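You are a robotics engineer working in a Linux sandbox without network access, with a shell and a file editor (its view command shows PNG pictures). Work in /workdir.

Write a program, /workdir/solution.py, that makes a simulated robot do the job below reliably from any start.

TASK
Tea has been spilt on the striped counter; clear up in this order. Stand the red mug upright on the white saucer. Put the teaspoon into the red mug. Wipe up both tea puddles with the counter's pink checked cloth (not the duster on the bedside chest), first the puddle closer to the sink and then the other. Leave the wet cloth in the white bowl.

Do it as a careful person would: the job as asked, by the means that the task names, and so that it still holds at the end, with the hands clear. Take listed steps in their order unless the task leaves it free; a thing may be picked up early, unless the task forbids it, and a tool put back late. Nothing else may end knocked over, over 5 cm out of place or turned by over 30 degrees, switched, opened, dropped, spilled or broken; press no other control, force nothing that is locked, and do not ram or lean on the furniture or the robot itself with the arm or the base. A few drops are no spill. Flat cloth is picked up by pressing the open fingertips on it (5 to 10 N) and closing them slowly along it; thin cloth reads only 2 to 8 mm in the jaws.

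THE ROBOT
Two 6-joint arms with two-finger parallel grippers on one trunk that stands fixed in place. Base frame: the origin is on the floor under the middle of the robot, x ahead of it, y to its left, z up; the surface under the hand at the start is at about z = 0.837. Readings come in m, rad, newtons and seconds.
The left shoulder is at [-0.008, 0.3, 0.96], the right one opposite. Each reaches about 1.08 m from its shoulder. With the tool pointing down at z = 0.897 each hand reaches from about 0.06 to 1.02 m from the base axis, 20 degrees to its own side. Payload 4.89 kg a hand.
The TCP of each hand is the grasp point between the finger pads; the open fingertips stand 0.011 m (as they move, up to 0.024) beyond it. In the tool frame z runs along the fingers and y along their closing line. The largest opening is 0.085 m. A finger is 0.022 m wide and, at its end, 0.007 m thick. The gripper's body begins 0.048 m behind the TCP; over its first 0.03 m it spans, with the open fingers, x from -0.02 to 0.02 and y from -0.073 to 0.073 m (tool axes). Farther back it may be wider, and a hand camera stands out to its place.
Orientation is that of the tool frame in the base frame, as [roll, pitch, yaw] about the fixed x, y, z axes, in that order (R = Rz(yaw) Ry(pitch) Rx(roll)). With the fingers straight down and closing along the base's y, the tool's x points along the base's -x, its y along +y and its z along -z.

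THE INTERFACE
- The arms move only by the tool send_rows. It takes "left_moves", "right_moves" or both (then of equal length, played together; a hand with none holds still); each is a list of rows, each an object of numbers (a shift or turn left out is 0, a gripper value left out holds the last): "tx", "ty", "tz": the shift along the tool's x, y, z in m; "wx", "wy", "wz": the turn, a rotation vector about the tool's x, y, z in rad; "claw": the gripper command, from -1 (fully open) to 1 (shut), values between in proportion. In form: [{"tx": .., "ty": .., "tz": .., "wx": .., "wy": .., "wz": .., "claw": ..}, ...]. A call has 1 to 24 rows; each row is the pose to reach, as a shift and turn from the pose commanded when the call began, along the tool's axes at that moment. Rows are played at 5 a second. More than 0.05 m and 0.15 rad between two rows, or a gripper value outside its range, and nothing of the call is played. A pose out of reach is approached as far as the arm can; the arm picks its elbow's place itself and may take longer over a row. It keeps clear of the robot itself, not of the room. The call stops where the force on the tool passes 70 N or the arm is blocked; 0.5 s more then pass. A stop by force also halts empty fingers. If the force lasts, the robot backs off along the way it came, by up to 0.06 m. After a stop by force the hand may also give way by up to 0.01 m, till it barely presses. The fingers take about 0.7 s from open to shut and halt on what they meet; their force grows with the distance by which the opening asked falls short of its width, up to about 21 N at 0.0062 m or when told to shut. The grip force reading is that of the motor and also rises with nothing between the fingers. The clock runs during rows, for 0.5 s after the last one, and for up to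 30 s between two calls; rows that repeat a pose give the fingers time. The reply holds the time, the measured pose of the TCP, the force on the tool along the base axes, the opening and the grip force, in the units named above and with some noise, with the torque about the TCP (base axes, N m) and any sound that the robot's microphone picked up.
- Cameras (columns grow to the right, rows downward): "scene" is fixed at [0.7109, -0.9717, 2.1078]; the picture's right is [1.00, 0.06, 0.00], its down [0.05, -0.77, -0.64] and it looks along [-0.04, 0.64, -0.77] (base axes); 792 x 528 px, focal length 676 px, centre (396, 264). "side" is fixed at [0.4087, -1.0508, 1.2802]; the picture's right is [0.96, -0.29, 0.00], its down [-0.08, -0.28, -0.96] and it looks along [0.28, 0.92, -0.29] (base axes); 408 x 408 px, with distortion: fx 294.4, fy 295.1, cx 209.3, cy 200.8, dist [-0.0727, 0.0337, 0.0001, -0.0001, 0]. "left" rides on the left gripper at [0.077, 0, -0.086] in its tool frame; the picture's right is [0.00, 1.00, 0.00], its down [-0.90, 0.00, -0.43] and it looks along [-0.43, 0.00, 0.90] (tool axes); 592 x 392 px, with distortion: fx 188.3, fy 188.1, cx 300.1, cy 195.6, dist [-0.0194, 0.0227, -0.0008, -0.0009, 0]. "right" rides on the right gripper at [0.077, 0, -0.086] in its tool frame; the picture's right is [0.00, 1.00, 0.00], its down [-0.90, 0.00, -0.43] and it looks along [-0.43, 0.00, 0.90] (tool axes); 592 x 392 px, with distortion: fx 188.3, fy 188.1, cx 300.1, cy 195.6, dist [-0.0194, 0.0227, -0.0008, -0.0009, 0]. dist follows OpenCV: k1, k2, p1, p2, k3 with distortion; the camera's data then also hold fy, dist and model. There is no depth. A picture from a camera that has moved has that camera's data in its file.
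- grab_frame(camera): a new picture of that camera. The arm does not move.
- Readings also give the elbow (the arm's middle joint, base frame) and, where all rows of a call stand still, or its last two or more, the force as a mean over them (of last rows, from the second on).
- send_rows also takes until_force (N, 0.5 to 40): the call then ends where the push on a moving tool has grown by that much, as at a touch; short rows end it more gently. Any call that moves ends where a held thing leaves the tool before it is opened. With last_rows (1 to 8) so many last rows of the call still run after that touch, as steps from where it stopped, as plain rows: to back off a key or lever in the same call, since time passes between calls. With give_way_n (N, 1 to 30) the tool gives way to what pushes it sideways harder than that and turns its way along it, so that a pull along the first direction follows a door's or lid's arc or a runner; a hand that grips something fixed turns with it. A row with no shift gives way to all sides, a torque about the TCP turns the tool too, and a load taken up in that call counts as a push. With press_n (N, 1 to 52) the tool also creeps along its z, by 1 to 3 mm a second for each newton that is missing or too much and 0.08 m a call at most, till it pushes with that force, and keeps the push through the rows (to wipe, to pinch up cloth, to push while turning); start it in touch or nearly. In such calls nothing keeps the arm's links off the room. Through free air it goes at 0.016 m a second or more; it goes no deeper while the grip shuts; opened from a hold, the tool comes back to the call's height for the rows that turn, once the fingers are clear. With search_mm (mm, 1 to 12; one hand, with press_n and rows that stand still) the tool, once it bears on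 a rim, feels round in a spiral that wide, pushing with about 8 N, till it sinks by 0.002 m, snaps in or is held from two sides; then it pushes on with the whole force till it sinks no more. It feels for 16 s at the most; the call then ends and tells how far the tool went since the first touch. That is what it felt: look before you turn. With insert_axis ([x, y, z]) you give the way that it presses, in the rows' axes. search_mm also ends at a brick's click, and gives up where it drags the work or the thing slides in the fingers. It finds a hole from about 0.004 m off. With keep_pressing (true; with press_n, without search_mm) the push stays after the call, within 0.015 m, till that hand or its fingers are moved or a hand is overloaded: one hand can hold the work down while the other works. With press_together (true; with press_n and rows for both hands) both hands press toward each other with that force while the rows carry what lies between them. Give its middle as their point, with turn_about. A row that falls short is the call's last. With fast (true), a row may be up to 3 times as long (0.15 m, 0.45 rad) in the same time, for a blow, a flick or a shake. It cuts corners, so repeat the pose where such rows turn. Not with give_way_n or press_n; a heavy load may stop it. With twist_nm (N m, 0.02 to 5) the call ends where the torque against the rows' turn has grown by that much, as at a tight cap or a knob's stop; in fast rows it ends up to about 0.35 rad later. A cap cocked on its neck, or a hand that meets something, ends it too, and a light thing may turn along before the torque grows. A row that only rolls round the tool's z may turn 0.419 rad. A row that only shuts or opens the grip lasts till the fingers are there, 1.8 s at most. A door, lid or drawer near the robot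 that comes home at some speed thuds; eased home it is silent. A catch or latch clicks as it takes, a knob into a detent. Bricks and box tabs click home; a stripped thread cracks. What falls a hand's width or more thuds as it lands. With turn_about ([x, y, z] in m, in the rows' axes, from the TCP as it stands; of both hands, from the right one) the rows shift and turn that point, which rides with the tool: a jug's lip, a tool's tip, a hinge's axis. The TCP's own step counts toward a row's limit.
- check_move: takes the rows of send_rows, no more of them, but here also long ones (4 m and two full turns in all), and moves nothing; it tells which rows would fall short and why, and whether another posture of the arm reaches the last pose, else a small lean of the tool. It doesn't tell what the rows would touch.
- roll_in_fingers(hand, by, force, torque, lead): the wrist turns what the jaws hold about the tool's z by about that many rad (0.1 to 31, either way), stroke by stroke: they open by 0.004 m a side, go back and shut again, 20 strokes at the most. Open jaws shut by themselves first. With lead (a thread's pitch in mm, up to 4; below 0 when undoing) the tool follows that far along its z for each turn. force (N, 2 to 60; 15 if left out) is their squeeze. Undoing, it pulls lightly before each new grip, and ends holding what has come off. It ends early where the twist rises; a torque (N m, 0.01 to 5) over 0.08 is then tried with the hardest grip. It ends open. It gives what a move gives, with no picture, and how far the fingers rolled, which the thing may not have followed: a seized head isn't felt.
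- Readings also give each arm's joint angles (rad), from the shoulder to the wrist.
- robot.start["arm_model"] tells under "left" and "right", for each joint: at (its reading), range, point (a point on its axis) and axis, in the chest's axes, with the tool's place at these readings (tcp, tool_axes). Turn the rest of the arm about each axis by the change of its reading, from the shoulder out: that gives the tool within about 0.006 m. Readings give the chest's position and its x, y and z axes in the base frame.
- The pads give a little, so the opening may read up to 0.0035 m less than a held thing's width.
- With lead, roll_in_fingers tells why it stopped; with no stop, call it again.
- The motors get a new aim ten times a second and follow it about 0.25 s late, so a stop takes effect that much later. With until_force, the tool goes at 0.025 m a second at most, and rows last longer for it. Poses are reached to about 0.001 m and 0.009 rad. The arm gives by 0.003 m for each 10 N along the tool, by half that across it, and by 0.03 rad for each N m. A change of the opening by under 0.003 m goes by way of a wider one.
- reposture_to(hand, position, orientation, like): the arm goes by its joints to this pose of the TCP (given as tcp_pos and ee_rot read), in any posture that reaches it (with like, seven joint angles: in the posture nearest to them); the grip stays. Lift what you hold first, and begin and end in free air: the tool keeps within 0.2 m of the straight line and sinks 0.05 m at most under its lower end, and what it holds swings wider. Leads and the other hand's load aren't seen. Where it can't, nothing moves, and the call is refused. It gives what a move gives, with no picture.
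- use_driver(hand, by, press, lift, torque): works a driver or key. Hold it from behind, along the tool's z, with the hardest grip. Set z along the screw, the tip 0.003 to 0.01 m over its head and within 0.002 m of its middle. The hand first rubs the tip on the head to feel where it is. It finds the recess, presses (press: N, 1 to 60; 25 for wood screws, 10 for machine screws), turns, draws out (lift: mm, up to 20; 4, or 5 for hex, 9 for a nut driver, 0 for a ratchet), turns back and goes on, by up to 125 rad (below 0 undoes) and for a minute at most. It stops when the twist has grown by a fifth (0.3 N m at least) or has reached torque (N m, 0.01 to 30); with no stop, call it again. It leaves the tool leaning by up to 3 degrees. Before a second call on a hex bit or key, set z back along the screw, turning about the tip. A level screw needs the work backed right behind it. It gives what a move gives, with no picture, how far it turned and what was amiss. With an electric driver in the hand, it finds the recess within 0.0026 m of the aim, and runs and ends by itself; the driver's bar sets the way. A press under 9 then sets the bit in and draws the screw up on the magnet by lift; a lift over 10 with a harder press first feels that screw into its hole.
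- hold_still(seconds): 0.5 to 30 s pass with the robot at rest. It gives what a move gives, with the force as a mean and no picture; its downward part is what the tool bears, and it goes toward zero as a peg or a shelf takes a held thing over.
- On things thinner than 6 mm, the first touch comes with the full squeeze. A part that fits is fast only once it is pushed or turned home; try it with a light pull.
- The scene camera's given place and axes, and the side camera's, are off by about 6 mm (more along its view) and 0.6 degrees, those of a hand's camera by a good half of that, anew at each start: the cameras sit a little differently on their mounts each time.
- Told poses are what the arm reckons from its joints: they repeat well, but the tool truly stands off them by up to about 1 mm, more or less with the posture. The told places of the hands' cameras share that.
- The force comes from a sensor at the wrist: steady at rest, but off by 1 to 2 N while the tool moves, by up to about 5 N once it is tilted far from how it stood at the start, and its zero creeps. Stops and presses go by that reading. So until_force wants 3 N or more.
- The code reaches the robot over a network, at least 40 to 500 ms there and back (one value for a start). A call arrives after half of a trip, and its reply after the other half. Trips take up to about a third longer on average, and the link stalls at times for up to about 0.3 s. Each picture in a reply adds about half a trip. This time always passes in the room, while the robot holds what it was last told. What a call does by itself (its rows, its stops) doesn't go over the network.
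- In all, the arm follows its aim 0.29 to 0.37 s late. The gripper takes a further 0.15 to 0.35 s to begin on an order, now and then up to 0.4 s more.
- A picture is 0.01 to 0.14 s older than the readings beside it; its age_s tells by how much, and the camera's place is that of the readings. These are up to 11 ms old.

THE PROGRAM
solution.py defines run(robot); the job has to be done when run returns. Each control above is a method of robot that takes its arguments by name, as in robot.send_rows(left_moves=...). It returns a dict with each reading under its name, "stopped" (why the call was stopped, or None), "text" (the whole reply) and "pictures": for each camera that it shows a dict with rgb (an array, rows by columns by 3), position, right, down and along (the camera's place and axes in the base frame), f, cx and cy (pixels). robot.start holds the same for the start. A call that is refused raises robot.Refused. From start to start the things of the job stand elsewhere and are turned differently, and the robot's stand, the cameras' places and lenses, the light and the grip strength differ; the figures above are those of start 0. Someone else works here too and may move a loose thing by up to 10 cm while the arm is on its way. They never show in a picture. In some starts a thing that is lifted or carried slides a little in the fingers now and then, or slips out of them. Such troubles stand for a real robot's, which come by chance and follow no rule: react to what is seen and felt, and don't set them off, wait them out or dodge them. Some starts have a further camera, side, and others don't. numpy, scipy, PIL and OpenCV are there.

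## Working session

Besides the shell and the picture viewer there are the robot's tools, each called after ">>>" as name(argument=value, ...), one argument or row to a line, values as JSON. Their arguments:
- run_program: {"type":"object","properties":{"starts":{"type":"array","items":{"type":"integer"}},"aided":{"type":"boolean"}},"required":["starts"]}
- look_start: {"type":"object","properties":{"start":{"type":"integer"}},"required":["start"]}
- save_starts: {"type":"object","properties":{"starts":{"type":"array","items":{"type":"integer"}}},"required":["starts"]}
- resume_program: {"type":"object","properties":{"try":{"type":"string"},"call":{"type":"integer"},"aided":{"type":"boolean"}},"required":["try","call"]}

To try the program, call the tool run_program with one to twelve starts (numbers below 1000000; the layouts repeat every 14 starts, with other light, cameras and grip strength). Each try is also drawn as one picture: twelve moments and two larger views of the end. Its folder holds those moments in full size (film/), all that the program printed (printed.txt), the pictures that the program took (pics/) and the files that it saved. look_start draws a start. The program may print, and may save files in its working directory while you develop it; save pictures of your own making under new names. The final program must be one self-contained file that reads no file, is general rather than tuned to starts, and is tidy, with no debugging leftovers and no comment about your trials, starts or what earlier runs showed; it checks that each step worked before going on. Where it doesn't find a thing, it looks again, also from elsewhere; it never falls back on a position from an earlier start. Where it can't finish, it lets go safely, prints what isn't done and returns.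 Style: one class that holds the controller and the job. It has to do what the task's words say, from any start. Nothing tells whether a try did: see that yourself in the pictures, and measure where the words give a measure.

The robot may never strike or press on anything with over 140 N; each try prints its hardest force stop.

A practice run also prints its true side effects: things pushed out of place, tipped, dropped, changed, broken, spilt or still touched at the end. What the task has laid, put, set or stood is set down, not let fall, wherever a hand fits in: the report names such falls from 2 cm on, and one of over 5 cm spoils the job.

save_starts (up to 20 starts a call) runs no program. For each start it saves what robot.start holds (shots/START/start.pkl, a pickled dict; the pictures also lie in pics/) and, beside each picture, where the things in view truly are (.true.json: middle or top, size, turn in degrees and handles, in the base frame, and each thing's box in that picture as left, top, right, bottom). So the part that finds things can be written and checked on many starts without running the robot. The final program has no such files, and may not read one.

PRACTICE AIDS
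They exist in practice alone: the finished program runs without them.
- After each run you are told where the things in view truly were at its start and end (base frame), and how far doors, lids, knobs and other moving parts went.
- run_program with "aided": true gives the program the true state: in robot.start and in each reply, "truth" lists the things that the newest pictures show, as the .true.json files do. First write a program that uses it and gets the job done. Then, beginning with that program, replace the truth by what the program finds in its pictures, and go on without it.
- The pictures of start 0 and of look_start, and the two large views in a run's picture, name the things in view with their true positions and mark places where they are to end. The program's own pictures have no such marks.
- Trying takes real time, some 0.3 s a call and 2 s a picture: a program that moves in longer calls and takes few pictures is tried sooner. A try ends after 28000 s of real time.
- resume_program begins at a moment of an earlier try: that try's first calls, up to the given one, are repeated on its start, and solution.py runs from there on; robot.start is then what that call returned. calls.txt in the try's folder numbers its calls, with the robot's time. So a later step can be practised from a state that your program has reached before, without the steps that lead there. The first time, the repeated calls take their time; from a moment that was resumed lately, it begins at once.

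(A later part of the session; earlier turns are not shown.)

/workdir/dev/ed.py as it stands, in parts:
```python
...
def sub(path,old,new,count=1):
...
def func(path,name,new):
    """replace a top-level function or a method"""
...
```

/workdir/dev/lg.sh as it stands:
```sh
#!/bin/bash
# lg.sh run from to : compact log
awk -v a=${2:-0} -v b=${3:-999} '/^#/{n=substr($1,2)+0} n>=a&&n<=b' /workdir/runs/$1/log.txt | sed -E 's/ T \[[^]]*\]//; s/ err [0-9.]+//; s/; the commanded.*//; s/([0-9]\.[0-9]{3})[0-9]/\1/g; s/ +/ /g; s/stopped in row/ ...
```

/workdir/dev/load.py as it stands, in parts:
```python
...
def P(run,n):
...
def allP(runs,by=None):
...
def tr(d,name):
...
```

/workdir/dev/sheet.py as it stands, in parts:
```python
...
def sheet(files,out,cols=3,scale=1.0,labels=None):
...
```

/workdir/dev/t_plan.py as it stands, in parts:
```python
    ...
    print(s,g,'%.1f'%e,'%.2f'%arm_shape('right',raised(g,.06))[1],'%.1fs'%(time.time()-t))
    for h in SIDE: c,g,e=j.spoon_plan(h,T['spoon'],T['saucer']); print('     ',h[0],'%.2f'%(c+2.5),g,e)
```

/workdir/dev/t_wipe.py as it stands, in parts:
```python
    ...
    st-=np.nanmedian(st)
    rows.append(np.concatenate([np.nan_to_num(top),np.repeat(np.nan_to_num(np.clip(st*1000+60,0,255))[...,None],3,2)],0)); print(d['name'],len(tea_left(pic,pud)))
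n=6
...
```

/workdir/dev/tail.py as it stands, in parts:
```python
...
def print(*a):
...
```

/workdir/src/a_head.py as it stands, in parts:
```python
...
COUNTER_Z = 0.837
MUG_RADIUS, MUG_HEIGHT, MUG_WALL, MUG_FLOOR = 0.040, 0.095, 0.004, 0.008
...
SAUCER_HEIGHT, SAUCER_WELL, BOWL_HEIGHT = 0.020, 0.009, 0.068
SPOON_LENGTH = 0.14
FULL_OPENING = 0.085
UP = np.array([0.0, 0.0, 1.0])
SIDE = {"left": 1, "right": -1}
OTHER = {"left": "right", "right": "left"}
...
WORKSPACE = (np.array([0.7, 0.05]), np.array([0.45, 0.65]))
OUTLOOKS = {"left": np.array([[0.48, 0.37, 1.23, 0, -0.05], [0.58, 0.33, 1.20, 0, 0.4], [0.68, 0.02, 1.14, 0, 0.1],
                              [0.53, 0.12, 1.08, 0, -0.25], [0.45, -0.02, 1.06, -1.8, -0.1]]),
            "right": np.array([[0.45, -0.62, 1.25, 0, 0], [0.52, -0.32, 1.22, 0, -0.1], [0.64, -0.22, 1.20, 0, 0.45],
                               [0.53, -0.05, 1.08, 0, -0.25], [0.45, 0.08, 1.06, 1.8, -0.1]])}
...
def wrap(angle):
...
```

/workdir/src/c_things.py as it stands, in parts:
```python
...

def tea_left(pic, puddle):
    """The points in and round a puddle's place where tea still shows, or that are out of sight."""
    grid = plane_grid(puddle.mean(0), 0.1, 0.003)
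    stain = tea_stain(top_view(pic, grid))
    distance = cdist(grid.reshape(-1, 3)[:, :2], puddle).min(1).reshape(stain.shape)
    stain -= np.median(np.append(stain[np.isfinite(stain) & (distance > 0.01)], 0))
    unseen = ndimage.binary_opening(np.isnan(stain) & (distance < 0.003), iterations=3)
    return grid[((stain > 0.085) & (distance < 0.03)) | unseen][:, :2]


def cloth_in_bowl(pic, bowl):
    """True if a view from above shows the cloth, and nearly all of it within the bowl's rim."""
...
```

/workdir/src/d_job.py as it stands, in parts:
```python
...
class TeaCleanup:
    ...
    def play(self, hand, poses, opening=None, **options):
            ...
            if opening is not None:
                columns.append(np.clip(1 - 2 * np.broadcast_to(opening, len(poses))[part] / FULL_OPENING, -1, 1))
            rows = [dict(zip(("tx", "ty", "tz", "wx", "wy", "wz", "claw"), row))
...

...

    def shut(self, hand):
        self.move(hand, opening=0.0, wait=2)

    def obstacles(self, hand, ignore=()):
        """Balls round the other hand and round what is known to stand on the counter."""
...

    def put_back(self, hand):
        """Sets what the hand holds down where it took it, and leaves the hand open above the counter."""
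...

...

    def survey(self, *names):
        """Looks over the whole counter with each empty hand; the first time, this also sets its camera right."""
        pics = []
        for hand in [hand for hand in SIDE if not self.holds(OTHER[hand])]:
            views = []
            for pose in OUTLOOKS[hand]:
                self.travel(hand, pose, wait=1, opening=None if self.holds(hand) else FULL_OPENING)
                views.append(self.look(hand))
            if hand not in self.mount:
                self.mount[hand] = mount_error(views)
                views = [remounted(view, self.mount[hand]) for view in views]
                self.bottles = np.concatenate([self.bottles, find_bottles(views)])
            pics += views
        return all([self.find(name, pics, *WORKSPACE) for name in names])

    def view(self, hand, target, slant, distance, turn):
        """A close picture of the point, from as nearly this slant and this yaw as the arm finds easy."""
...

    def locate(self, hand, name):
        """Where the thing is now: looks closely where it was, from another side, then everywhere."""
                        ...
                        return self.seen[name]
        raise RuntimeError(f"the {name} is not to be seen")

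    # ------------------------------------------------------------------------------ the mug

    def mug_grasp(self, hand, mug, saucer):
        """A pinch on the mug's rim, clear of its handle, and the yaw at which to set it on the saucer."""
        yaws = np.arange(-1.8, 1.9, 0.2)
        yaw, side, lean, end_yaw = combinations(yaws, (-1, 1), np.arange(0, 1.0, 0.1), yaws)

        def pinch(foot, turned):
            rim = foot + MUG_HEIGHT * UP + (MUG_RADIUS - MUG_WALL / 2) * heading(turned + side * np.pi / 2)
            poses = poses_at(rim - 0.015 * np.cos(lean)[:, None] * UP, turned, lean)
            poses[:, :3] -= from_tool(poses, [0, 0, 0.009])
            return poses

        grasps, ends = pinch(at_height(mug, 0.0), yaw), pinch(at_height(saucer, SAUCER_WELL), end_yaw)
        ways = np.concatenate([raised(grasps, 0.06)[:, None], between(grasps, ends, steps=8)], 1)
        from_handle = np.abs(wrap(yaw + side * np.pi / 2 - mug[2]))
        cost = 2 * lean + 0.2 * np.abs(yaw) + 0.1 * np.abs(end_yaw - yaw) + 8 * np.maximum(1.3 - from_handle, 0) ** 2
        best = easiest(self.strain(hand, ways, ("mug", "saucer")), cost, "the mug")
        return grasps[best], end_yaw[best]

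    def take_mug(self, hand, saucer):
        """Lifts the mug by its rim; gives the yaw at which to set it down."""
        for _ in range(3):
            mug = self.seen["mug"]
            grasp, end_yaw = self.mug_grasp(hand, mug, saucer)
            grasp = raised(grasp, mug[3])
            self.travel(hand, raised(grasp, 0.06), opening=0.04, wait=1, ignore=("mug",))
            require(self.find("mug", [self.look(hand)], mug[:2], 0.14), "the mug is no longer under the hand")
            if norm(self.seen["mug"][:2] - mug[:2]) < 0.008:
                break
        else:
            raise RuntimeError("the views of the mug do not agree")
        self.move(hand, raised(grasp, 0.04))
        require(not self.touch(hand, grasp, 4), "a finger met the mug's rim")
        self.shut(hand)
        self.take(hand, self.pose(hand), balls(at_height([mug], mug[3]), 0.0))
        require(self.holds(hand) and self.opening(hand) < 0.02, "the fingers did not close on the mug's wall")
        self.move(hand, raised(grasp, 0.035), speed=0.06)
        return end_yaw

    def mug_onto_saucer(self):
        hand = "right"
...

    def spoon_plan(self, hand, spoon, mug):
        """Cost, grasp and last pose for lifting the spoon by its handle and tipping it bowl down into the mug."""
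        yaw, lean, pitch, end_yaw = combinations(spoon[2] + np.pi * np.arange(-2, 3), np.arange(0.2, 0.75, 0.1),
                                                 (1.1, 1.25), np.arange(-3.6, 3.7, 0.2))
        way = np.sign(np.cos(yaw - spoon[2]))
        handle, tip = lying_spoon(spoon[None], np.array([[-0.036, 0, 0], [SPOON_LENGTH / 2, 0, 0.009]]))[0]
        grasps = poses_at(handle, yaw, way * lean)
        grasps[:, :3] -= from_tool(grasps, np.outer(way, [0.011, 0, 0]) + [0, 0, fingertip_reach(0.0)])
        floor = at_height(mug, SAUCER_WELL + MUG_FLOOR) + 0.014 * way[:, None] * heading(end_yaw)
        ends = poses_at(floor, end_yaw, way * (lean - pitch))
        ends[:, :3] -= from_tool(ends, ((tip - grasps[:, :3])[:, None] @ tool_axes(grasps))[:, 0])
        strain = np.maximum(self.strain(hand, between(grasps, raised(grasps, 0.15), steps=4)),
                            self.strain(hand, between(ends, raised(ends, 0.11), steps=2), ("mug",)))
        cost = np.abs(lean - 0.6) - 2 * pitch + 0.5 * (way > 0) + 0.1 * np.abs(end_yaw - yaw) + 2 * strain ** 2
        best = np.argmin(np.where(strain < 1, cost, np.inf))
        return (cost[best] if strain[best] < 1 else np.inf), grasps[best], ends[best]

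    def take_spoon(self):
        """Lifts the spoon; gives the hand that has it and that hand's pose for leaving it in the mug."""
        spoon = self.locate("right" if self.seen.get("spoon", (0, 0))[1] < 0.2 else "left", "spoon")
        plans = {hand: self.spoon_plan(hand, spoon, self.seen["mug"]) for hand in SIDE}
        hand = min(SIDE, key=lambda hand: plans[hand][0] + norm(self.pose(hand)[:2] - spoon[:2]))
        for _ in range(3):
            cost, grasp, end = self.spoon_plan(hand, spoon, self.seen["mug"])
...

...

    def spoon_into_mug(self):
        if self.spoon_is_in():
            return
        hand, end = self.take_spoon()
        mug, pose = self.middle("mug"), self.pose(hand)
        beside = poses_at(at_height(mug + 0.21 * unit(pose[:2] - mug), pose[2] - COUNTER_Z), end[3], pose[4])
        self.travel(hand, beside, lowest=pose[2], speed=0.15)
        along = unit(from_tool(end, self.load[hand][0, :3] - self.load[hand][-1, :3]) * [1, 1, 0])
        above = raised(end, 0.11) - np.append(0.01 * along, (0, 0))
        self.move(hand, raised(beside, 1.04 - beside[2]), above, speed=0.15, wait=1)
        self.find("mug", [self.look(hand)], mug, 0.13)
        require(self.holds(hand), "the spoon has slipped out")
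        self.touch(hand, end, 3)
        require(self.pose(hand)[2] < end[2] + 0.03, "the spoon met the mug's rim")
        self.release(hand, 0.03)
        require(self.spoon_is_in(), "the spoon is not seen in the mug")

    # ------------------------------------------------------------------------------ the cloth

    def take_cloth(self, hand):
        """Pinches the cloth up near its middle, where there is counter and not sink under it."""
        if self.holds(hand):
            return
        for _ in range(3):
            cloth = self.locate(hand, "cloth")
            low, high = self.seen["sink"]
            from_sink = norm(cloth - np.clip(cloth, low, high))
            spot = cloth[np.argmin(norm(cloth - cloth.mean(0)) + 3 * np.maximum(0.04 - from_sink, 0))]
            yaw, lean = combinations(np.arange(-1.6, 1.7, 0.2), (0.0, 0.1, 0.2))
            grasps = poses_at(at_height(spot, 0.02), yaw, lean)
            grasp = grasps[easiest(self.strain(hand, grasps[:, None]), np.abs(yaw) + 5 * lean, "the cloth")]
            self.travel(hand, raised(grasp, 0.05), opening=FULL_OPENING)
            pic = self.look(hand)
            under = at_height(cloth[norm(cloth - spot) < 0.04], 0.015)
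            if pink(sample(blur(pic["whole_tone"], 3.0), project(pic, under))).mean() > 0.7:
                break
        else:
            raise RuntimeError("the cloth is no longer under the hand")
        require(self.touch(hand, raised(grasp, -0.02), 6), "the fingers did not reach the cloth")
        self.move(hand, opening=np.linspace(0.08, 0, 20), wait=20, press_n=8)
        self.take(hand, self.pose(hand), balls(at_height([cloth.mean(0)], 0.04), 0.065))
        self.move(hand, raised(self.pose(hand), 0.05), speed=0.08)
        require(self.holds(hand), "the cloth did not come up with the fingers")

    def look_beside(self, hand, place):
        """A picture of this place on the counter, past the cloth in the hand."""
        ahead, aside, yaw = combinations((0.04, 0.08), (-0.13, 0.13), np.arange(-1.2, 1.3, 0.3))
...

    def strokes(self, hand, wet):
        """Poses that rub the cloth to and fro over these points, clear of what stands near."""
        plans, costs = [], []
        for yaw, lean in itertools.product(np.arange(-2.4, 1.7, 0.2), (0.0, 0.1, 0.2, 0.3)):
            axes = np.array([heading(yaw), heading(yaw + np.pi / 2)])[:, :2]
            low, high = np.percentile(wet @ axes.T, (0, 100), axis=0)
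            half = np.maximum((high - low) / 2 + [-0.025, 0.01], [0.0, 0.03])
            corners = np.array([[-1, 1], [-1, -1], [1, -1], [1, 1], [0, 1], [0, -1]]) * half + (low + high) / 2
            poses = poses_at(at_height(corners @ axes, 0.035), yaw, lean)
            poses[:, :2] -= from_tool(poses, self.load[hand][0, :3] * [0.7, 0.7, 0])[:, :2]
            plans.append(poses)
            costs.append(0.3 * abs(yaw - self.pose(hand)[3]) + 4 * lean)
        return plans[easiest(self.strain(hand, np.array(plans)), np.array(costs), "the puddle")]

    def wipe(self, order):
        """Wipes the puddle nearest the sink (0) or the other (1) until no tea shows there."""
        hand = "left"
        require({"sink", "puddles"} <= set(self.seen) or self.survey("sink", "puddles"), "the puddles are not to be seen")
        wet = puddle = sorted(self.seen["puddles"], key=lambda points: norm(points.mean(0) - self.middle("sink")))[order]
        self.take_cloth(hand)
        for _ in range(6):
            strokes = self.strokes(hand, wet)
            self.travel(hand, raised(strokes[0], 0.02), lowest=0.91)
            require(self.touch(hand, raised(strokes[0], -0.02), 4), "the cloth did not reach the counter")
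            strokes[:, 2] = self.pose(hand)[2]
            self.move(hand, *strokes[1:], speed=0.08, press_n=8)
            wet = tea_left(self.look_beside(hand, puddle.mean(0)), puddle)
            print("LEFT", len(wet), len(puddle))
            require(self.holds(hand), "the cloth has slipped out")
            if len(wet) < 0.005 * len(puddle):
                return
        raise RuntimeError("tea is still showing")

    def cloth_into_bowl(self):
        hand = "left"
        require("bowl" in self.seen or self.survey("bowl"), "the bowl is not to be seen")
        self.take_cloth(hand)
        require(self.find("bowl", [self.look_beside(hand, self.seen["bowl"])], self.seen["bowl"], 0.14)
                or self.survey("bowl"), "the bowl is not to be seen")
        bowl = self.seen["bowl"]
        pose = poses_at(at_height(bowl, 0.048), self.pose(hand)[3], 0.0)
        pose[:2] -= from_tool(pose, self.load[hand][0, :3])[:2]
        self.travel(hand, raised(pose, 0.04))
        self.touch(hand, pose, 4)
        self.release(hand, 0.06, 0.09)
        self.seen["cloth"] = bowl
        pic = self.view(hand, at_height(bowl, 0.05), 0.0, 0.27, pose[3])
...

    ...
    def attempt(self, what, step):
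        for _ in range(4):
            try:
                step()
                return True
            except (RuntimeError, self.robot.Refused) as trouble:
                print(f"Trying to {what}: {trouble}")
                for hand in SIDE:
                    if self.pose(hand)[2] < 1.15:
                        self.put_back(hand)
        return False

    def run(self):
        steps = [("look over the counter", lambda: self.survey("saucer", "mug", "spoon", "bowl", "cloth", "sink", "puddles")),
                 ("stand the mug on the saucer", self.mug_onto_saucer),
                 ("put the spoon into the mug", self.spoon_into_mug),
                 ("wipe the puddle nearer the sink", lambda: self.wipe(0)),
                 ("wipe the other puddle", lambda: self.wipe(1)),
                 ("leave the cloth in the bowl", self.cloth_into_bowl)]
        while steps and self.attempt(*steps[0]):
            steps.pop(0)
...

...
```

View /tmp/w.png

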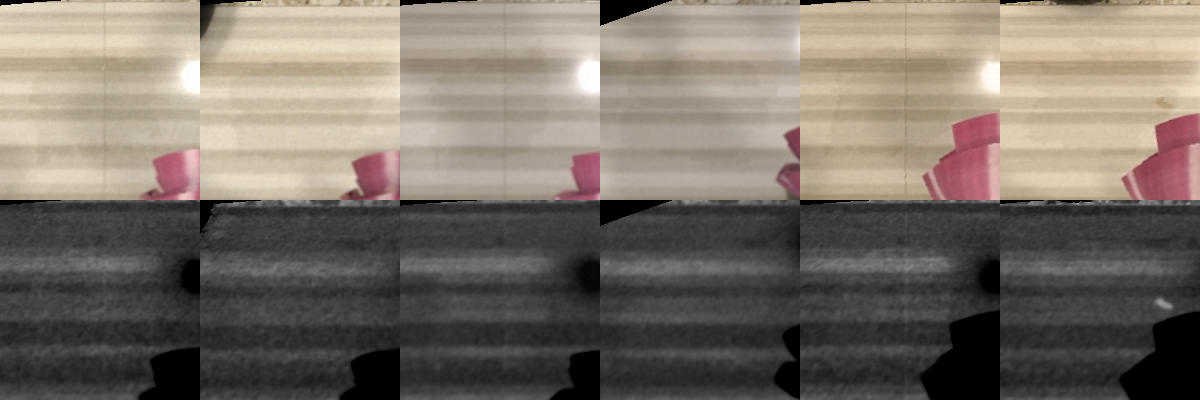

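```bash
cd /workdir/dev && cat > t_above.py <<'EOF'
from load import *
ds=list(allP('008* 009*',lambda d:d['by'][0]=='spoon_into_mug'))
sheet([d['pic']['rgb'][0:260,150:450] for d in ds],'/tmp/a.png',5,0.85,['%s %s %.2f'%(d['name'],d['hand'][0],d['pose'][4]) for d in ds])
EOF
python3 t_above.py
```

```text
(no output)
```

View /tmp/a.png

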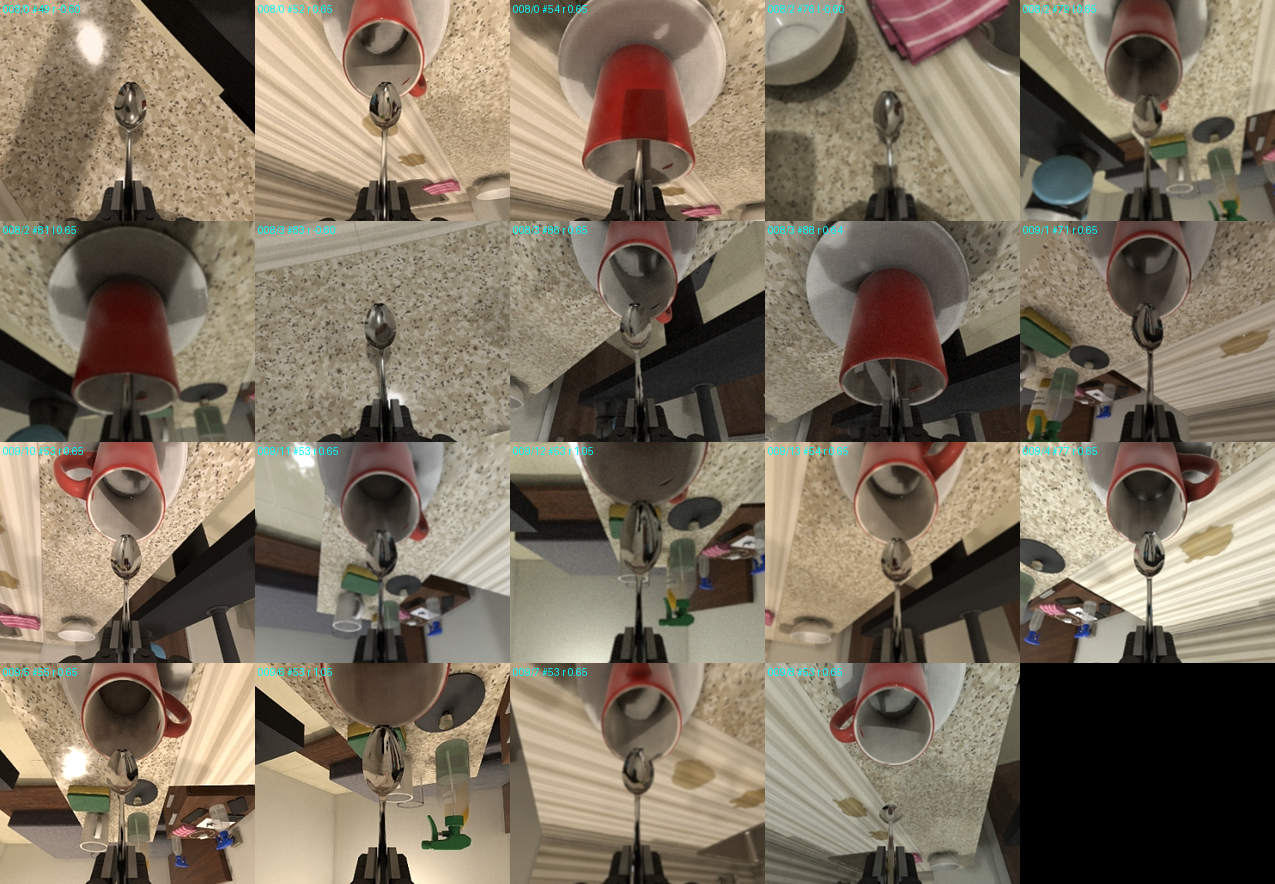

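```bash
cd /workdir; grep -n -B3 "TRUE teaspoon" runs/009_start5/log.txt | cut -c1-150 | head -30; for f in runs/00[89]*/log.txt; do echo $f $(grep -c "TRUE saucer" $f) $(grep -c "TRUE cereal" $f) $(grep -c "TRUE mug" $f) $(grep -c "TRUE teasp" $f) $(grep -c "TRUE check" $f); done; grep -E "find (saucer|mug)" runs/00[89]*/log.txt | grep None
```

```text
3-#3 look left
4-      TRUE mug [0.865, -0.213, 0.884] -11.0 0
5-      TRUE saucer [0.484, -0.306, 0.847] 136.0 0
6:      TRUE teaspoon [0.516, -0.035, 0.844] 80.0 0
--
65-   find spoon [ 0.5205 -0.0315  1.4437] ERR [4.5 3.5] 3 deg
66-#44 80.1 r travel<take_spoon [ 0.5152 -0.0713  0.9117 -1.7061 -0.309 ] err 0.4 F [-0.1, -0.4, 0.0] T [0.08, -0.02, 0.01] o 0.0347 0.1  
67-#45 look right
68:      TRUE teaspoon [0.441, -0.014, 0.844] 84.0 5
--
78-#53 90.8 r travel<spoon_into_mug [ 0.4458 -0.103   0.8996 -1.6009 -0.604 ] err 1.0 F [-0.6, -0.4, -0.5] T [0.07, -0.08, -0.04] o 0.0084 21.7  
79-#54 94.7 r spoon_into_mug [ 0.4816 -0.3249  1.0749 -1.6008  0.651 ] err 0.8 F [0.5, 0.6, -0.2] T [-0.08, 0.03, -0.01] o 0.0081 21.8  
80-#55 look right
81:      TRUE teaspoon [0.482, -0.334, 1.03] 90.0 76
--
85-#58 104.4 r release<spoon_into_mug [ 0.4825 -0.3158  1.0334 -1.5986  0.65  ] err 0.5 F [0.5, 0.5, -0.4] T [-0.12, 0.03, -0.04] o 0.0304 0.1  
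86-#59 108.1 r travel<spoon_is_in [ 0.512  -0.3107  1.0418  0.0017 -0.06  ] err 0.7 F [-0.2, 0.5, -0.7] T [-0.08, -0.04, 0.02] o 0.0853 0.0  
87-#60 look right
88:      TRUE teaspoon [0.482, -0.334, 0.915] 88.0 69
runs/009_start1/log.txt 1 1 3 4 1
runs/009_start10/log.txt 1 1 3 3 1
runs/009_start11/log.txt 1 1 3 3 1
runs/009_start12/log.txt 1 1 3 3 1
runs/009_start13/log.txt 1 1 3 3 1
runs/009_start4/log.txt 1 1 3 3 1
runs/009_start5/log.txt 1 1 3 4 1
runs/009_start6/log.txt 1 1 3 3 1
runs/009_start7/log.txt 1 1 3 3 1
runs/009_start8/log.txt 1 1 3 3 1
runs/009_start9/log.txt 1 1 4 1 1
runs/009_start12/log.txt:   find mug None 
runs/009_start5/log.txt:   find mug None 
runs/009_start6/log.txt:   find mug None 
```

```bash
cd /workdir; dev/lg.sh 009_start9 23 42 | cut -c1-130; grep -B3 "find mug None" runs/009_start5/log.txt | cut -c1-130
```

```text
#23 54.2 r travel<view [ 0.417 -0.166 1.031 0.001 0.05 ] F [0.0, 0.2, 0.2] o 0.085 0.1 
#24 look right
 find saucer [ 0.422 -0.166] ERR [ 1.1 -0.7]
#25 58.0 r travel<view [ 0.779 -0.360 1.041 0.001 0.447 ] F [-1.2, -0.2, -0.2] o 0.085 0.0 
#26 look right
 find mug [ 0.839 -0.358 -2.373 0. ] ERR [ 2.1 -0.3] 3 deg
#27 62.4 r travel<take_mug [ 0.839 -0.320 0.987 0.001 0.005 ] F [-0.3, 0.1, 0.9] o 0.040 0.0 
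#28 look right
 TRUE mug [0.785, -0.337, 0.884] -140.0 0
 find mug [ 0.798 -0.325 -2.373 0. ] ERR [ 0.2 -0. ] 4 deg
#29 66.2 r travel<take_mug [ 0.799 -0.287 0.986 0.000 -0.005 ] F [0.3, 0.5, 0.6] o 0.040 0.1 
#30 look right
 find mug [ 0.799 -0.326 -2.443 0. ] ERR [ 0.7 -0.8] 0 deg
#31 68.2 r take_mug<mug_onto_saucer [ 0.799 -0.287 0.966 0.001 -0.005 ] F [0.8, -0.3, 0.0] o 0.040 0.1 
#32 70.8 r touch<take_mug [ 0.799 -0.287 0.925 -0.008 0.007 ] F [0.5, -0.1, 0.6] o 0.040 0.0 {'until_force': 4} 
#33 73.6 r shut<take_mug [ 0.799 -0.287 0.925 -0.008 0.002 ] F [-0.5, -1.3, 1.8] o 0.006 33.8 
#34 75.2 r take_mug<mug_onto_saucer [ 0.798 -0.287 0.960 -0.000 0.004 ] F [1.1, 0.2, -3.5] o 0.006 34.2 
#35 79.5 r mug_onto_saucer [ 0.421 -0.130 0.960 0.006 0.004 ] F [0.2, 0.4, -2.8] o 0.006 34.1 
#36 look right
 TRUE mug [0.408, -0.178, 0.918] -139.0 1
 find saucer [ 0.422 -0.166] ERR [ 1. -0.5]
#37 82.7 r touch<mug_onto_saucer [ 0.421 -0.128 0.932 0.000 0.003 ] F [0.2, -0.8, -1.7] o 0.006 33.9 {'until_force': 3} row 4 (rig
#38 85.2 r release<mug_onto_saucer [ 0.422 -0.128 0.933 0.000 0.003 ] F [0.4, 0.6, 0.2] o 0.039 0.1 
#39 87.0 r release<mug_onto_saucer [ 0.421 -0.129 1.003 0.000 0.005 ] F [0.3, -0.1, -0.6] o 0.039 0.1 
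#40 89.3 r travel<view [ 0.362 -0.154 1.042 -0.201 0.444 ] F [-0.7, -0.3, -0.1] o 0.085 0.0 
#41 look right
 TRUE mug [0.408, -0.174, 0.891] -140.0 0
 find saucer [ 0.422 -0.166] ERR [ 1.3 -0.9]
 find mug [ 0.420 -0.163 -2.373 0.009 ] ERR [-1.1 -0.7] 4 deg
#42 92.5 r travel<view [ 0.449 -0.162 1.042 0.001 -0.052 ] F [0.2, -0.4, -0.1] o 0.085 0.1 
#54 94.7 r spoon_into_mug [ 0.4816 -0.3249  1.0749 -1.6008  0.651 ] err 0.8 F [0.5, 0.6, -0.2] T [-0.08, 0.03, -0.01] o 0.0081 21.
#55 look right
      TRUE teaspoon [0.482, -0.334, 1.03] 90.0 76
   find mug None 
```

```bash
cd /workdir/dev && cat > t_slide.py <<'EOF'
from load import *
for d in allP(sys.argv[1],lambda d:len(d['load'])):
    b=placed(d['pose'],d['load'])[:,:3]
    if len(b)==6:
        t=d['true']['teaspoon']; a=b[0]-b[-1]
        print(d['name'],'spoon',np.round(1000*(np.array(t[0])-b.mean(0))),'tilt',t[2],'plan %.0f'%np.degrees(np.arcsin(-a[2]/norm(a))))
    elif d['load'][0,3]==0:
        t=tr(d,'mug'); print(d['name'],'mug',np.round(1000*(np.r_[t[:2],t[3]-0.0475]-b[0])),d['true']['mug'][2])
EOF
python3 t_slide.py '008* 009*'
```

```text
008/0 #34 mug [-0. -4. -0.] 1
008/0 #49 spoon [ 0.  1. -2.] tilt 1 plan 0
008/0 #52 spoon [1. 2. 0.] tilt 72 plan 71
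008/0 #54 spoon [ 1.  1. -1.] tilt 72 plan 72
008/2 #34 mug [-1.  2. -5.] 2
008/2 #76 spoon [-2. -1. -2.] tilt 2 plan 0
008/2 #79 spoon [-1. -5.  0.] tilt 75 plan 72
008/2 #81 spoon [-1. -5. -0.] tilt 75 plan 72
008/3 #34 mug [-2. -3. -0.] 0
008/3 #83 spoon [ 0.  1. -2.] tilt 1 plan 0
008/3 #86 spoon [-0.  1.  0.] tilt 72 plan 71
008/3 #88 spoon [ 0.  1. -0.] tilt 71 plan 71
009/1 #34 mug [-0. -2.  0.] 1
009/1 #71 spoon [ 3. -2. -1.] tilt 76 plan 71
009/10 #34 mug [-1. -2. -0.] 1
009/10 #53 spoon [-2.  5.  6.] tilt 73 plan 72
009/11 #34 mug [ 0.  2. -1.] 1
009/11 #53 spoon [ 0. -2.  0.] tilt 72 plan 72
009/12 #34 mug [-1.  2. -1.] 2
009/12 #53 spoon [ 1. -2.  0.] tilt 73 plan 72
009/13 #34 mug [-1.  3. -5.] 2
009/13 #54 spoon [-4.  6.  1.] tilt 77 plan 71
009/4 #34 mug [ 0. -2. -1.] 0
009/4 #77 spoon [ 3. -3.  1.] tilt 73 plan 71
009/5 #34 mug [-0. -2. -1.] 2
009/5 #55 spoon [ 1. -4. -1.] tilt 76 plan 72
009/6 #34 mug [ 0. -2. -2.] 2
009/6 #53 spoon [-1. -3.  0.] tilt 74 plan 71
009/7 #34 mug [-0.  2. -1.] 1
009/7 #53 spoon [2. 2. 1.] tilt 72 plan 72
009/8 #34 mug [ 2. -0. -2.] 5
009/8 #53 spoon [12. 28. -1.] tilt 118 plan 72
009/9 #36 mug [-0.  2. -1.] 1
```

```bash
cd /workdir/dev && cat > t_pud.py <<'EOF'
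from load import *
ims=[];L=[]
for r in ['010_start0','010_start3','010_start4','009_start5','009_start6','009_start7','009_start8','009_start13']:
    pud=P(r,25 if r[:3]=='010' else 24)['seen']['puddles']; d=P(r,20); pic=remounted(d['pic'],P(r,25 if r[:3]=='010' else 24)['mount']['right'])
    grid=plane_grid(np.concatenate(pud).mean(0),(0.1,0.2),0.00125); ims.append(np.nan_to_num(sample(pic['rgb'].astype(np.float32),project(pic,grid))).astype(np.uint8)); L.append(r)
sheet(ims,'/tmp/a.png',4,1,L)
EOF
python3 t_pud.py; ../dev/lg.sh 010_start4 36 41 | cut -c1-110
```

```text
#36 71.4 l travel<wipe [ 0.623 -0.119 0.890 -0.198 -0. ] F [-0.1, 1.1, 0.2] o 0.019 23.3 
#37 73.3 l touch<wipe [ 0.623 -0.119 0.871 -0.197 -0. ] F [-0.6, 0.4, 2.8] o 0.019 24.4 {'until_force': 4} row
#39 80.2 l wipe<<lambda> [ 0.612 -0.235 0.869 -0.198 0.002 ] F [0.6, 3.6, 6.8] o 0.019 23.8 {'press_n': 8} 
#40 82.5 l travel<look_beside [ 0.703 -0.048 1.033 -0.006 -0.003 ] F [0.5, -0.2, -0.5] o 0.019 23.3 
#41 look left
 TRUE checked cloth [0.704, -0.05, 1.015] None None
LEFT 3 646
```

View /tmp/a.png

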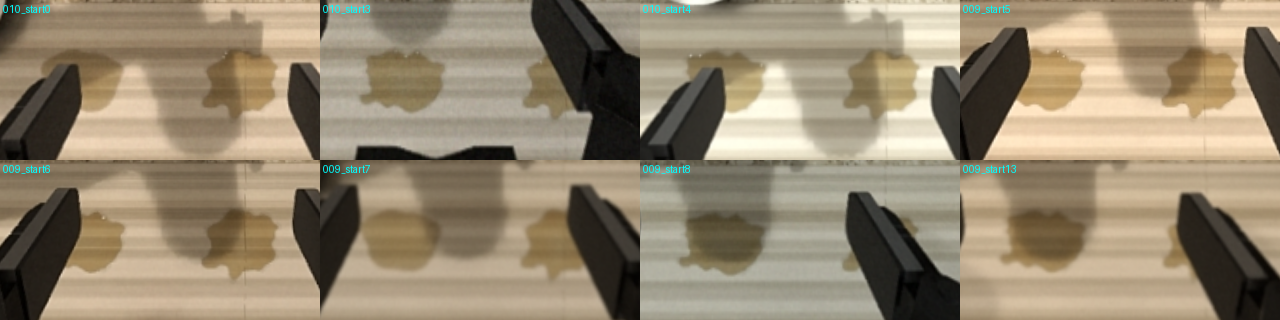

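```bash
cd /workdir/dev && cat > e2.py <<'EOF'
from ed import *
func(J,"shut",'''
    def shut(self, hand):
        self.move(hand, opening=0.0, wait=2)
''')
func(J,"take",'''
    def take(self, hand, name, load):
        """Shuts the fingers on the thing, which these balls stand for from now on."""
        self.move(hand, opening=0.0, wait=2)
        pose = self.taken_at[hand] = self.pose(hand)
        self.load[hand] = balls((load[:, :3] - pose[:3]) @ tool_axes(pose), load[:, 3])
        del self.seen[name]
        require(self.holds(hand) and self.state[f"{hand}_grip_force"] > 8, f"the fingers have no firm hold on the {name}")
''')
sub(J,'''    def shut(self, hand):
        self.move(hand, opening=0.0, wait=2)

''','')
func(J,"put_back",'''
    def let_go(self):
        """Sets what a hand still holds down where it took it, and lifts low hands clear."""
        for hand in SIDE:
            if self.holds(hand):
                self.travel(hand, raised(self.taken_at[hand], 0.03), lowest=0.9, speed=0.15)
                self.touch(hand, self.taken_at[hand], 3)
            if len(self.load[hand]) or self.pose(hand)[2] < 0.96:
                self.release(hand, max(self.opening(hand), 0.04))
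''')
func(J,"survey",'''
    def survey(self, *names):
        """Looks over the whole counter for the things; the first time, this also sets each camera right."""
        pics = []
        for hand in [hand for hand in SIDE if not self.holds(OTHER[hand])]:
            views = []
            for pose in OUTLOOKS[hand]:
                self.travel(hand, pose, wait=1, opening=None if self.holds(hand) else FULL_OPENING)
                views.append(self.look(hand))
            if hand not in self.mount:
                self.mount[hand] = mount_error(views)
                views = [remounted(view, self.mount[hand]) for view in views]
                self.bottles = np.concatenate([self.bottles, find_bottles(views)])
            pics += views
        return all([self.find(name, pics, *WORKSPACE) for name in names])
'''.replace("        pics = []\n        for hand in [hand for hand in SIDE if not self.holds(OTHER[hand])]:","        self.let_go()\n        pics = []\n        for hand in SIDE:").replace("None if self.holds(hand) else FULL_OPENING","FULL_OPENING"))
sub(J,'''        raise RuntimeError(f"the {name} is not to be seen")
''','''        raise RuntimeError(f"the {name} is not to be seen")

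    def find_under(self, hand, name, within):
        """How far the thing under the open hand is from where it was last seen."""
        expected = self.seen.pop(name)
        require(self.find(name, [self.look(hand)], expected[:2], within), f"the {name} is no longer under the hand")
        return self.seen[name] - expected

    def look_beside(self, hand, target):
        """A picture of the point, past what the hand holds, which is kept away from the sink."""
        pose = self.pose(hand)
        aside, yaw = combinations((-0.145, 0.145), np.arange(-0.9, 1.0, 0.3))
        poses = poses_at(target, yaw, pose[4])
        poses[:, :3] -= from_tool(poses, np.outer(aside, [0, 1, 0]) + [0.075, 0, 0.15])
        cost = norm(poses - pose) + 5 * np.maximum(0.1 - self.from_sink(poses[:, :2]), 0)
        best = easiest(self.strain(hand, poses[:, None], (), self.load[hand]), cost, "a view")
        self.travel(hand, poses[best], lowest=0.92, speed=0.17, wait=1)
        return self.look(hand)

    def carry_over(self, hand, dish, height, offset):
        """Brings the loaded hand to this offset from the dish, looking on arrival whether that has been moved."""
        for _ in range(4):
            place = self.seen[dish]
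            self.travel(hand, offset + np.append(place, (0, 0, 0)), offset[2], (dish,), speed=0.15, wait=1)
            require(self.find(dish, [self.look(hand)], place, 0.13)
                    or self.find(dish, [self.look_beside(hand, at_height(place, height))], place, 0.13),
                    f"the {dish} is no longer under the hand")
            if norm(self.seen[dish] - place) < 0.01:
                break
        self.move(hand, offset + np.append(self.seen[dish], (0, 0, 0)), speed=0.15)
''')
sub(J,'''    def locate(self, hand, name):''','''    def from_sink(self, points):
        return norm(points - np.clip(points, *self.seen["sink"]))

    def locate(self, hand, name):''')
func(J,"take_mug",'''
    def take_mug(self, hand, saucer):
        """Lifts the mug by its rim; gives the yaw at which to set it down."""
        for _ in range(4):
            mug = self.seen["mug"]
            grasp, end_yaw = self.mug_grasp(hand, mug, saucer)
            grasp = raised(grasp, mug[3])
            self.travel(hand, raised(grasp, 0.06), opening=0.04, wait=1, ignore=("mug",))
            if norm(self.find_under(hand, "mug", 0.14)[:2]) < 0.008:
                break
        else:
            raise RuntimeError("the views of the mug do not agree")
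        self.move(hand, raised(grasp, 0.04))
        require(not self.touch(hand, grasp, 4), "a finger met the mug's rim")
        self.take(hand, "mug", balls(at_height([mug], mug[3] + MUG_HEIGHT / 2), MUG_HEIGHT / 2))
        require(self.opening(hand) < 0.02, "the fingers did not close on the mug's wall")
        self.move(hand, raised(grasp, 0.04), speed=0.06)
        return end_yaw
''')
func(J,"mug_onto_saucer",'''
    def mug_is_on(self, hand):
        pic = self.view(hand, at_height(self.seen["saucer"], 0.05), 0.7, 0.26, 0.0)
        self.find("saucer", [pic], self.seen["saucer"], 0.12)
        return self.find("mug", [pic], self.seen["saucer"], 0.05) and norm(self.middle("mug") - self.seen["saucer"]) < 0.014

    def mug_onto_saucer(self):
        hand = "right"
        self.let_go()
        saucer = self.locate(hand, "saucer")
        if norm(self.locate(hand, "mug")[:2] - saucer) < 0.014:
            return
        pose = poses_at(at_height((0, 0), SAUCER_WELL + MUG_HEIGHT / 2), self.take_mug(hand, saucer), self.pose(hand)[4])
        pose[:3] -= from_tool(pose, self.load[hand][0, :3])
        self.carry_over(hand, "saucer", SAUCER_HEIGHT, raised(pose, 0.032))
        require(self.holds(hand), "the mug has slipped out")
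        require(self.touch(hand, raised(self.pose(hand), -0.038), 3), "the saucer is not under the mug")
        self.release(hand, 0.04)
        self.seen["mug"] = np.append(self.seen["saucer"], (0, SAUCER_WELL))
        require(self.mug_is_on(hand), "the mug is not seen on the saucer")
''')
sub(J,'''        for _ in range(3):
            cost, grasp, end = self.spoon_plan(hand, spoon, self.seen["mug"])
            require(np.isfinite(cost), "the spoon is out of reach")
            over = poses_at(at_height(spoon, 0.075) + 0.04 * heading(grasp[3]), grasp[3], -0.3)
            self.travel(hand, over, lowest=over[2], opening=0.035, wait=1)
            require(self.find("spoon", [self.look(hand)], spoon[:2], 0.11), "the spoon is no longer under the hand")
            spoon, expected = self.seen["spoon"], spoon
            if norm(spoon[:2] - expected[:2]) < 0.015 and abs(wrap(spoon[2] - expected[2])) < 0.2:
                break
        else:
            raise RuntimeError("the views of the spoon do not agree")
        shift = np.append(spoon[:2] - expected[:2], (0, 0, 0))
        self.move(hand, raised(grasp + shift, 0.03), raised(grasp + shift, 0.015), speed=0.12)
        require(self.touch(hand, raised(grasp + shift, -0.008), 3), "the fingers did not reach the counter")
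        self.move(hand, raised(self.pose(hand), 0.002))
        self.shut(hand)
        length = np.outer(np.linspace(0.5, -0.5, 6), [SPOON_LENGTH, 0, 0]) + 0.009 * UP
        self.take(hand, self.pose(hand), balls(lying_spoon(spoon[None], length)[0], 0.014))
''','''        for _ in range(4):
            plans = {hand: self.spoon_plan(hand, spoon, self.seen["mug"]) for hand in SIDE}
            hand = min(SIDE, key=lambda hand: plans[hand][0] + 0.3 * norm(self.pose(hand)[:2] - spoon[:2]))
            cost, over, grasp, end = plans[hand]
            require(np.isfinite(cost), "the spoon is out of reach")
            self.travel(hand, over, lowest=over[2], opening=0.035, wait=1)
            shift = self.find_under(hand, "spoon", 0.11)
            spoon = self.seen["spoon"]
            if norm(shift[:2]) < 0.015 and abs(wrap(shift[2])) < 0.2:
                break
        else:
            raise RuntimeError("the views of the spoon do not agree")
        grasp[:2] += shift[:2]
        self.move(hand, raised(grasp, 0.03), raised(grasp, 0.015), speed=0.12)
        require(self.touch(hand, raised(grasp, -0.008), 3), "the fingers did not reach the counter")
        self.move(hand, raised(self.pose(hand), 0.002))
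        length = np.outer(np.linspace(0.5, -0.5, 6), [SPOON_LENGTH, 0, 0]) + 0.009 * UP
        self.take(hand, "spoon", balls(lying_spoon(spoon[None], length)[0], 0.014))
''')
sub(J,'''        plans = {hand: self.spoon_plan(hand, spoon, self.seen["mug"]) for hand in SIDE}
        hand = min(SIDE, key=lambda hand: plans[hand][0] + norm(self.pose(hand)[:2] - spoon[:2]))
''','')
func(J,"spoon_plan",'''
    def spoon_plan(self, hand, spoon, mug):
        """Cost and poses for viewing the spoon, taking it by its handle and tipping it bowl down into the mug."""
        yaw, lean, pitch, end_yaw = combinations(spoon[2] + np.pi * np.arange(-3, 3), np.arange(0.2, 0.75, 0.1),
                                                 (1.1, 1.25), np.arange(-3.6, 3.7, 0.2))
        way = np.sign(np.cos(yaw - spoon[2]))
        overs = poses_at(at_height(spoon, 0.075) + (0.06 + 0.02 * way)[:, None] * heading(yaw), yaw, 0.15 * way - 0.15)
        handle, tip = lying_spoon(spoon[None], np.array([[-0.036, 0, 0], [SPOON_LENGTH / 2, 0, 0.009]]))[0]
        grasps = poses_at(handle, yaw, way * lean)
        grasps[:, :3] -= from_tool(grasps, np.outer(way, [0.011, 0, 0]) + [0, 0, fingertip_reach(0.0)])
        floor = at_height(mug, SAUCER_WELL + MUG_FLOOR) + 0.014 * way[:, None] * heading(end_yaw)
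        ends = poses_at(floor, end_yaw, way * (lean - pitch))
        ends[:, :3] -= from_tool(ends, ((tip - grasps[:, :3])[:, None] @ tool_axes(grasps))[:, 0])
        strain = np.maximum(self.strain(hand, between(grasps, overs, raised(grasps, 0.15), steps=3)),
                            self.strain(hand, between(ends, raised(ends, 0.11), steps=2), ("mug",)))
        cost = np.abs(lean - 0.6) - 2 * pitch + 0.5 * (way > 0) + 0.1 * np.abs(end_yaw - yaw) + 2 * strain ** 2
        best = np.argmin(np.where(strain < 1, cost, np.inf))
        return (cost[best] if strain[best] < 1 else np.inf), overs[best], grasps[best], ends[best]
''')
func(J,"spoon_into_mug",'''
    def spoon_into_mug(self):
        self.let_go()
        if self.spoon_is_in():
            return
        hand, end = self.take_spoon()
        mug, pose = self.middle("mug"), self.pose(hand)
        beside = poses_at(at_height(mug + 0.21 * unit(pose[:2] - mug), pose[2] - COUNTER_Z), end[3], pose[4])
        self.travel(hand, beside, lowest=pose[2], speed=0.15)
        along = unit(from_tool(end, self.load[hand][0, :3] - self.load[hand][-1, :3]) * [1, 1, 0])
        above = raised(end, 0.11) - np.append(0.01 * along, (0, 0))
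        self.move(hand, raised(beside, 1.04 - beside[2]), above, speed=0.15, wait=1)
        self.find("mug", [self.look(hand)], mug, 0.13)
        require(self.holds(hand), "the spoon has slipped out")
        self.touch(hand, end, 3)
        require(self.pose(hand)[2] < end[2] + 0.03, "the spoon met the mug's rim")
        self.release(hand, 0.03)
        require(self.spoon_is_in(), "the spoon is not seen in the mug")
''')
func(J,"take_cloth",'''
    def take_cloth(self, hand):
        """Pinches the cloth up near its middle, where there is counter and not sink under it."""
        if self.holds(hand):
            return
        self.let_go()
        for _ in range(4):
            cloth = self.locate(hand, "cloth")
            spot = cloth[np.argmin(norm(cloth - cloth.mean(0)) + 3 * np.maximum(0.04 - self.from_sink(cloth), 0))]
            yaw, lean = combinations(np.arange(-1.6, 1.7, 0.2), (0.0, 0.1, 0.2))
            grasps = poses_at(at_height(spot, 0.02), yaw, lean)
            grasp = grasps[easiest(self.strain(hand, grasps[:, None]), np.abs(yaw) + 5 * lean, "the cloth")]
            self.travel(hand, raised(grasp, 0.05), opening=FULL_OPENING)
            pic = self.look(hand)
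            under = at_height(cloth[norm(cloth - spot) < 0.04], 0.015)
            if pink(sample(blur(pic["whole_tone"], 3.0), project(pic, under))).mean() > 0.7:
                break
        else:
            raise RuntimeError("the cloth is no longer under the hand")
        require(self.touch(hand, raised(grasp, -0.02), 6), "the fingers did not reach the cloth")
        self.move(hand, opening=np.linspace(0.08, 0, 20), wait=20, press_n=8)
        closing = heading(grasp[3] + np.pi / 2)[:2]
        gathered = cloth[::25] - 0.3 * np.outer((cloth[::25] - spot) @ closing, closing)
        self.take(hand, "cloth", balls(at_height(gathered, 0.01), 0.012))
        self.move(hand, raised(self.pose(hand), 0.045), speed=0.08)
        require(self.holds(hand), "the cloth did not come up with the fingers")
''')
s=open(J).read()
a=s.index("    def look_beside(self, hand, place):"); b=s.index("    def strokes(")
open(J,'w').write(s[:a]+s[b:])
func(J,"strokes",'''
    def strokes(self, hand, wet):
        """Poses that rub the cloth to and fro over these points, clear of what stands near."""
        pattern = np.array([[-1, 1], [-1, -1], [1, -1], [1, 1], [0, 1.25], [0, -1.25]])
        plans = []
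        for yaw, lean in itertools.product(np.arange(-2.4, 1.7, 0.2), (0.0, 0.1, 0.2, 0.3)):
            axes = np.array([heading(yaw), heading(yaw + np.pi / 2)])[:, :2]
            low, high = np.percentile(wet @ axes.T, (0, 100), axis=0)
            corners = pattern * np.maximum((high - low) / 2 + [-0.025, 0.01], [0.005, 0.03]) + (low + high) / 2
            poses = poses_at(at_height(corners @ axes, 0.035), yaw, lean)
            poses[:, :2] -= from_tool(poses, self.load[hand][:, :3].mean(0) * [0.7, 0.7, 0])[:, :2]
            plans.append(poses)
        plans = np.array(plans)
        room = gaps(placed(plans, self.load[hand]), self.obstacles(hand)).min(1)
        cost = 0.3 * np.abs(plans[:, 0, 3] - self.pose(hand)[3]) + 4 * plans[:, 0, 4] + 40 * np.maximum(0.015 - room, 0)
        return plans[easiest(self.strain(hand, plans), cost, "the puddle")]
''')
func(J,"wipe",'''
    def wipe(self, order):
        """Wipes the puddle nearest the sink (0) or the other (1) until no tea shows there."""
        hand = "left"
        require("puddles" in self.seen or self.survey("puddles"), "the puddles are not to be seen")
        wet = puddle = sorted(self.seen["puddles"], key=lambda points: self.from_sink(points).mean())[order]
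        self.take_cloth(hand)
        for rounds in range(6):
            strokes = self.strokes(hand, wet)
            self.travel(hand, raised(strokes[0], 0.02), lowest=0.91)
            require(self.touch(hand, raised(strokes[0], -0.02), 4), "the cloth did not reach the counter")
            strokes[:, 2] = self.pose(hand)[2]
            self.move(hand, *strokes[1:], speed=0.08, press_n=8)
            wet = tea_left(self.look_beside(hand, at_height(puddle.mean(0), 0.0)), puddle)
            print("LEFT", len(wet), len(puddle))
            require(self.holds(hand), "the cloth has slipped out")
            if len(wet) < (0.005 + 0.005 * rounds) * len(puddle):
                return
        raise RuntimeError("tea is still showing")
''')
func(J,"cloth_into_bowl",'''
    def cloth_into_bowl(self):
        hand = "left"
        require("bowl" in self.seen or self.survey("bowl"), "the bowl is not to be seen")
        self.take_cloth(hand)
        pose = poses_at(at_height((0, 0), BOWL_HEIGHT + 0.06), self.pose(hand)[3], 0.0)
        pose[:2] -= from_tool(pose, self.load[hand][:, :3].mean(0))[:2]
        self.carry_over(hand, "bowl", BOWL_HEIGHT, pose)
        self.touch(hand, raised(self.pose(hand), -0.08), 4)
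        self.release(hand, 0.06, 0.09)
        pic = self.view(hand, at_height(self.seen["bowl"], 0.05), 0.0, 0.27, pose[3])
        require(cloth_in_bowl(pic, self.seen["bowl"]), "the cloth is not seen in the bowl")
''')
func(J,"attempt",'''
    def look_over(self):
        self.survey("saucer", "mug", "spoon", "bowl", "cloth", "sink", "puddles")
        require("sink" in self.seen, "the sink is not to be seen")

    def withdraw(self):
        self.let_go()
        for hand in SIDE:
            self.rest(hand)

    def attempt(self, what, step):
        for _ in range(4):
            try:
                step()
                return True
            except (RuntimeError, self.robot.Refused) as trouble:
                print(f"Trying to {what}: {trouble}")
        return False
''')
sub(J,'''lambda: self.survey("saucer", "mug", "spoon", "bowl", "cloth", "sink", "puddles")),''','self.look_over),')
sub(J,'''        for hand in SIDE:
            self.rest(hand)
        print("Not''','''        self.attempt("take the hands away", self.withdraw)
        print("Not''')
func(C,"tea_left",'''
def tea_left(pic, puddle):
    """The points in and round a puddle's place where tea still shows, or that are out of sight."""
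    grid = plane_grid(puddle.mean(0), 0.12, 0.003)
    stain = tea_stain(top_view(pic, grid))
    distance = cdist(grid.reshape(-1, 3)[:, :2], puddle).min(1).reshape(stain.shape)
    stain -= np.median(np.append(stain[np.isfinite(stain) & (distance > 0.01)], 0))
    stripes = np.minimum(np.median(np.nan_to_num(stain), axis=1, keepdims=True), 0.03)
    unseen = ndimage.binary_opening(np.isnan(stain) & (distance < 0.003), iterations=3)
    return grid[((stain - stripes > 0.055) & (distance < 0.035)) | unseen][:, :2]
''')
EOF
python3 e2.py && python3 t_wipe.py '010*'; cat t_plan.py
```

```text
010/0 #35 0
010/0 #41 0
010/3 #35 0
010/3 #41 0
010/4 #35 0
010/4 #41 9
from load import *
exec(open('/workdir/src/d_job.py').read())
class R: pass
for s in range(14):
    r=R(); r.start=start(s); j=TeaCleanup(r); T=things(truth(s)); j.pose=lambda h:OUTLOOKS[h][0]
    j.seen=dict(saucer=T['saucer'],bowl=T['bowl'],mug=T['mug']); h=T.get('head',[0.49,-0.53])
    j.bottles=balls([[h[0]+dx,h[1],z] for dx in (-.04,0,.04) for z in (.95,1,1.04)],0.035)
    t=time.time(); g,e=j.mug_grasp('right',T['mug'],T['saucer']); j.seen['mug']=T['saucer']
    print(s,g,'%.1f'%e,'%.2f'%arm_shape('right',raised(g,.06))[1],'%.1fs'%(time.time()-t))
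    for h in SIDE: c,g,e=j.spoon_plan(h,T['spoon'],T['saucer']); print('     ',h[0],'%.2f'%(c+2.5),g,e)
```

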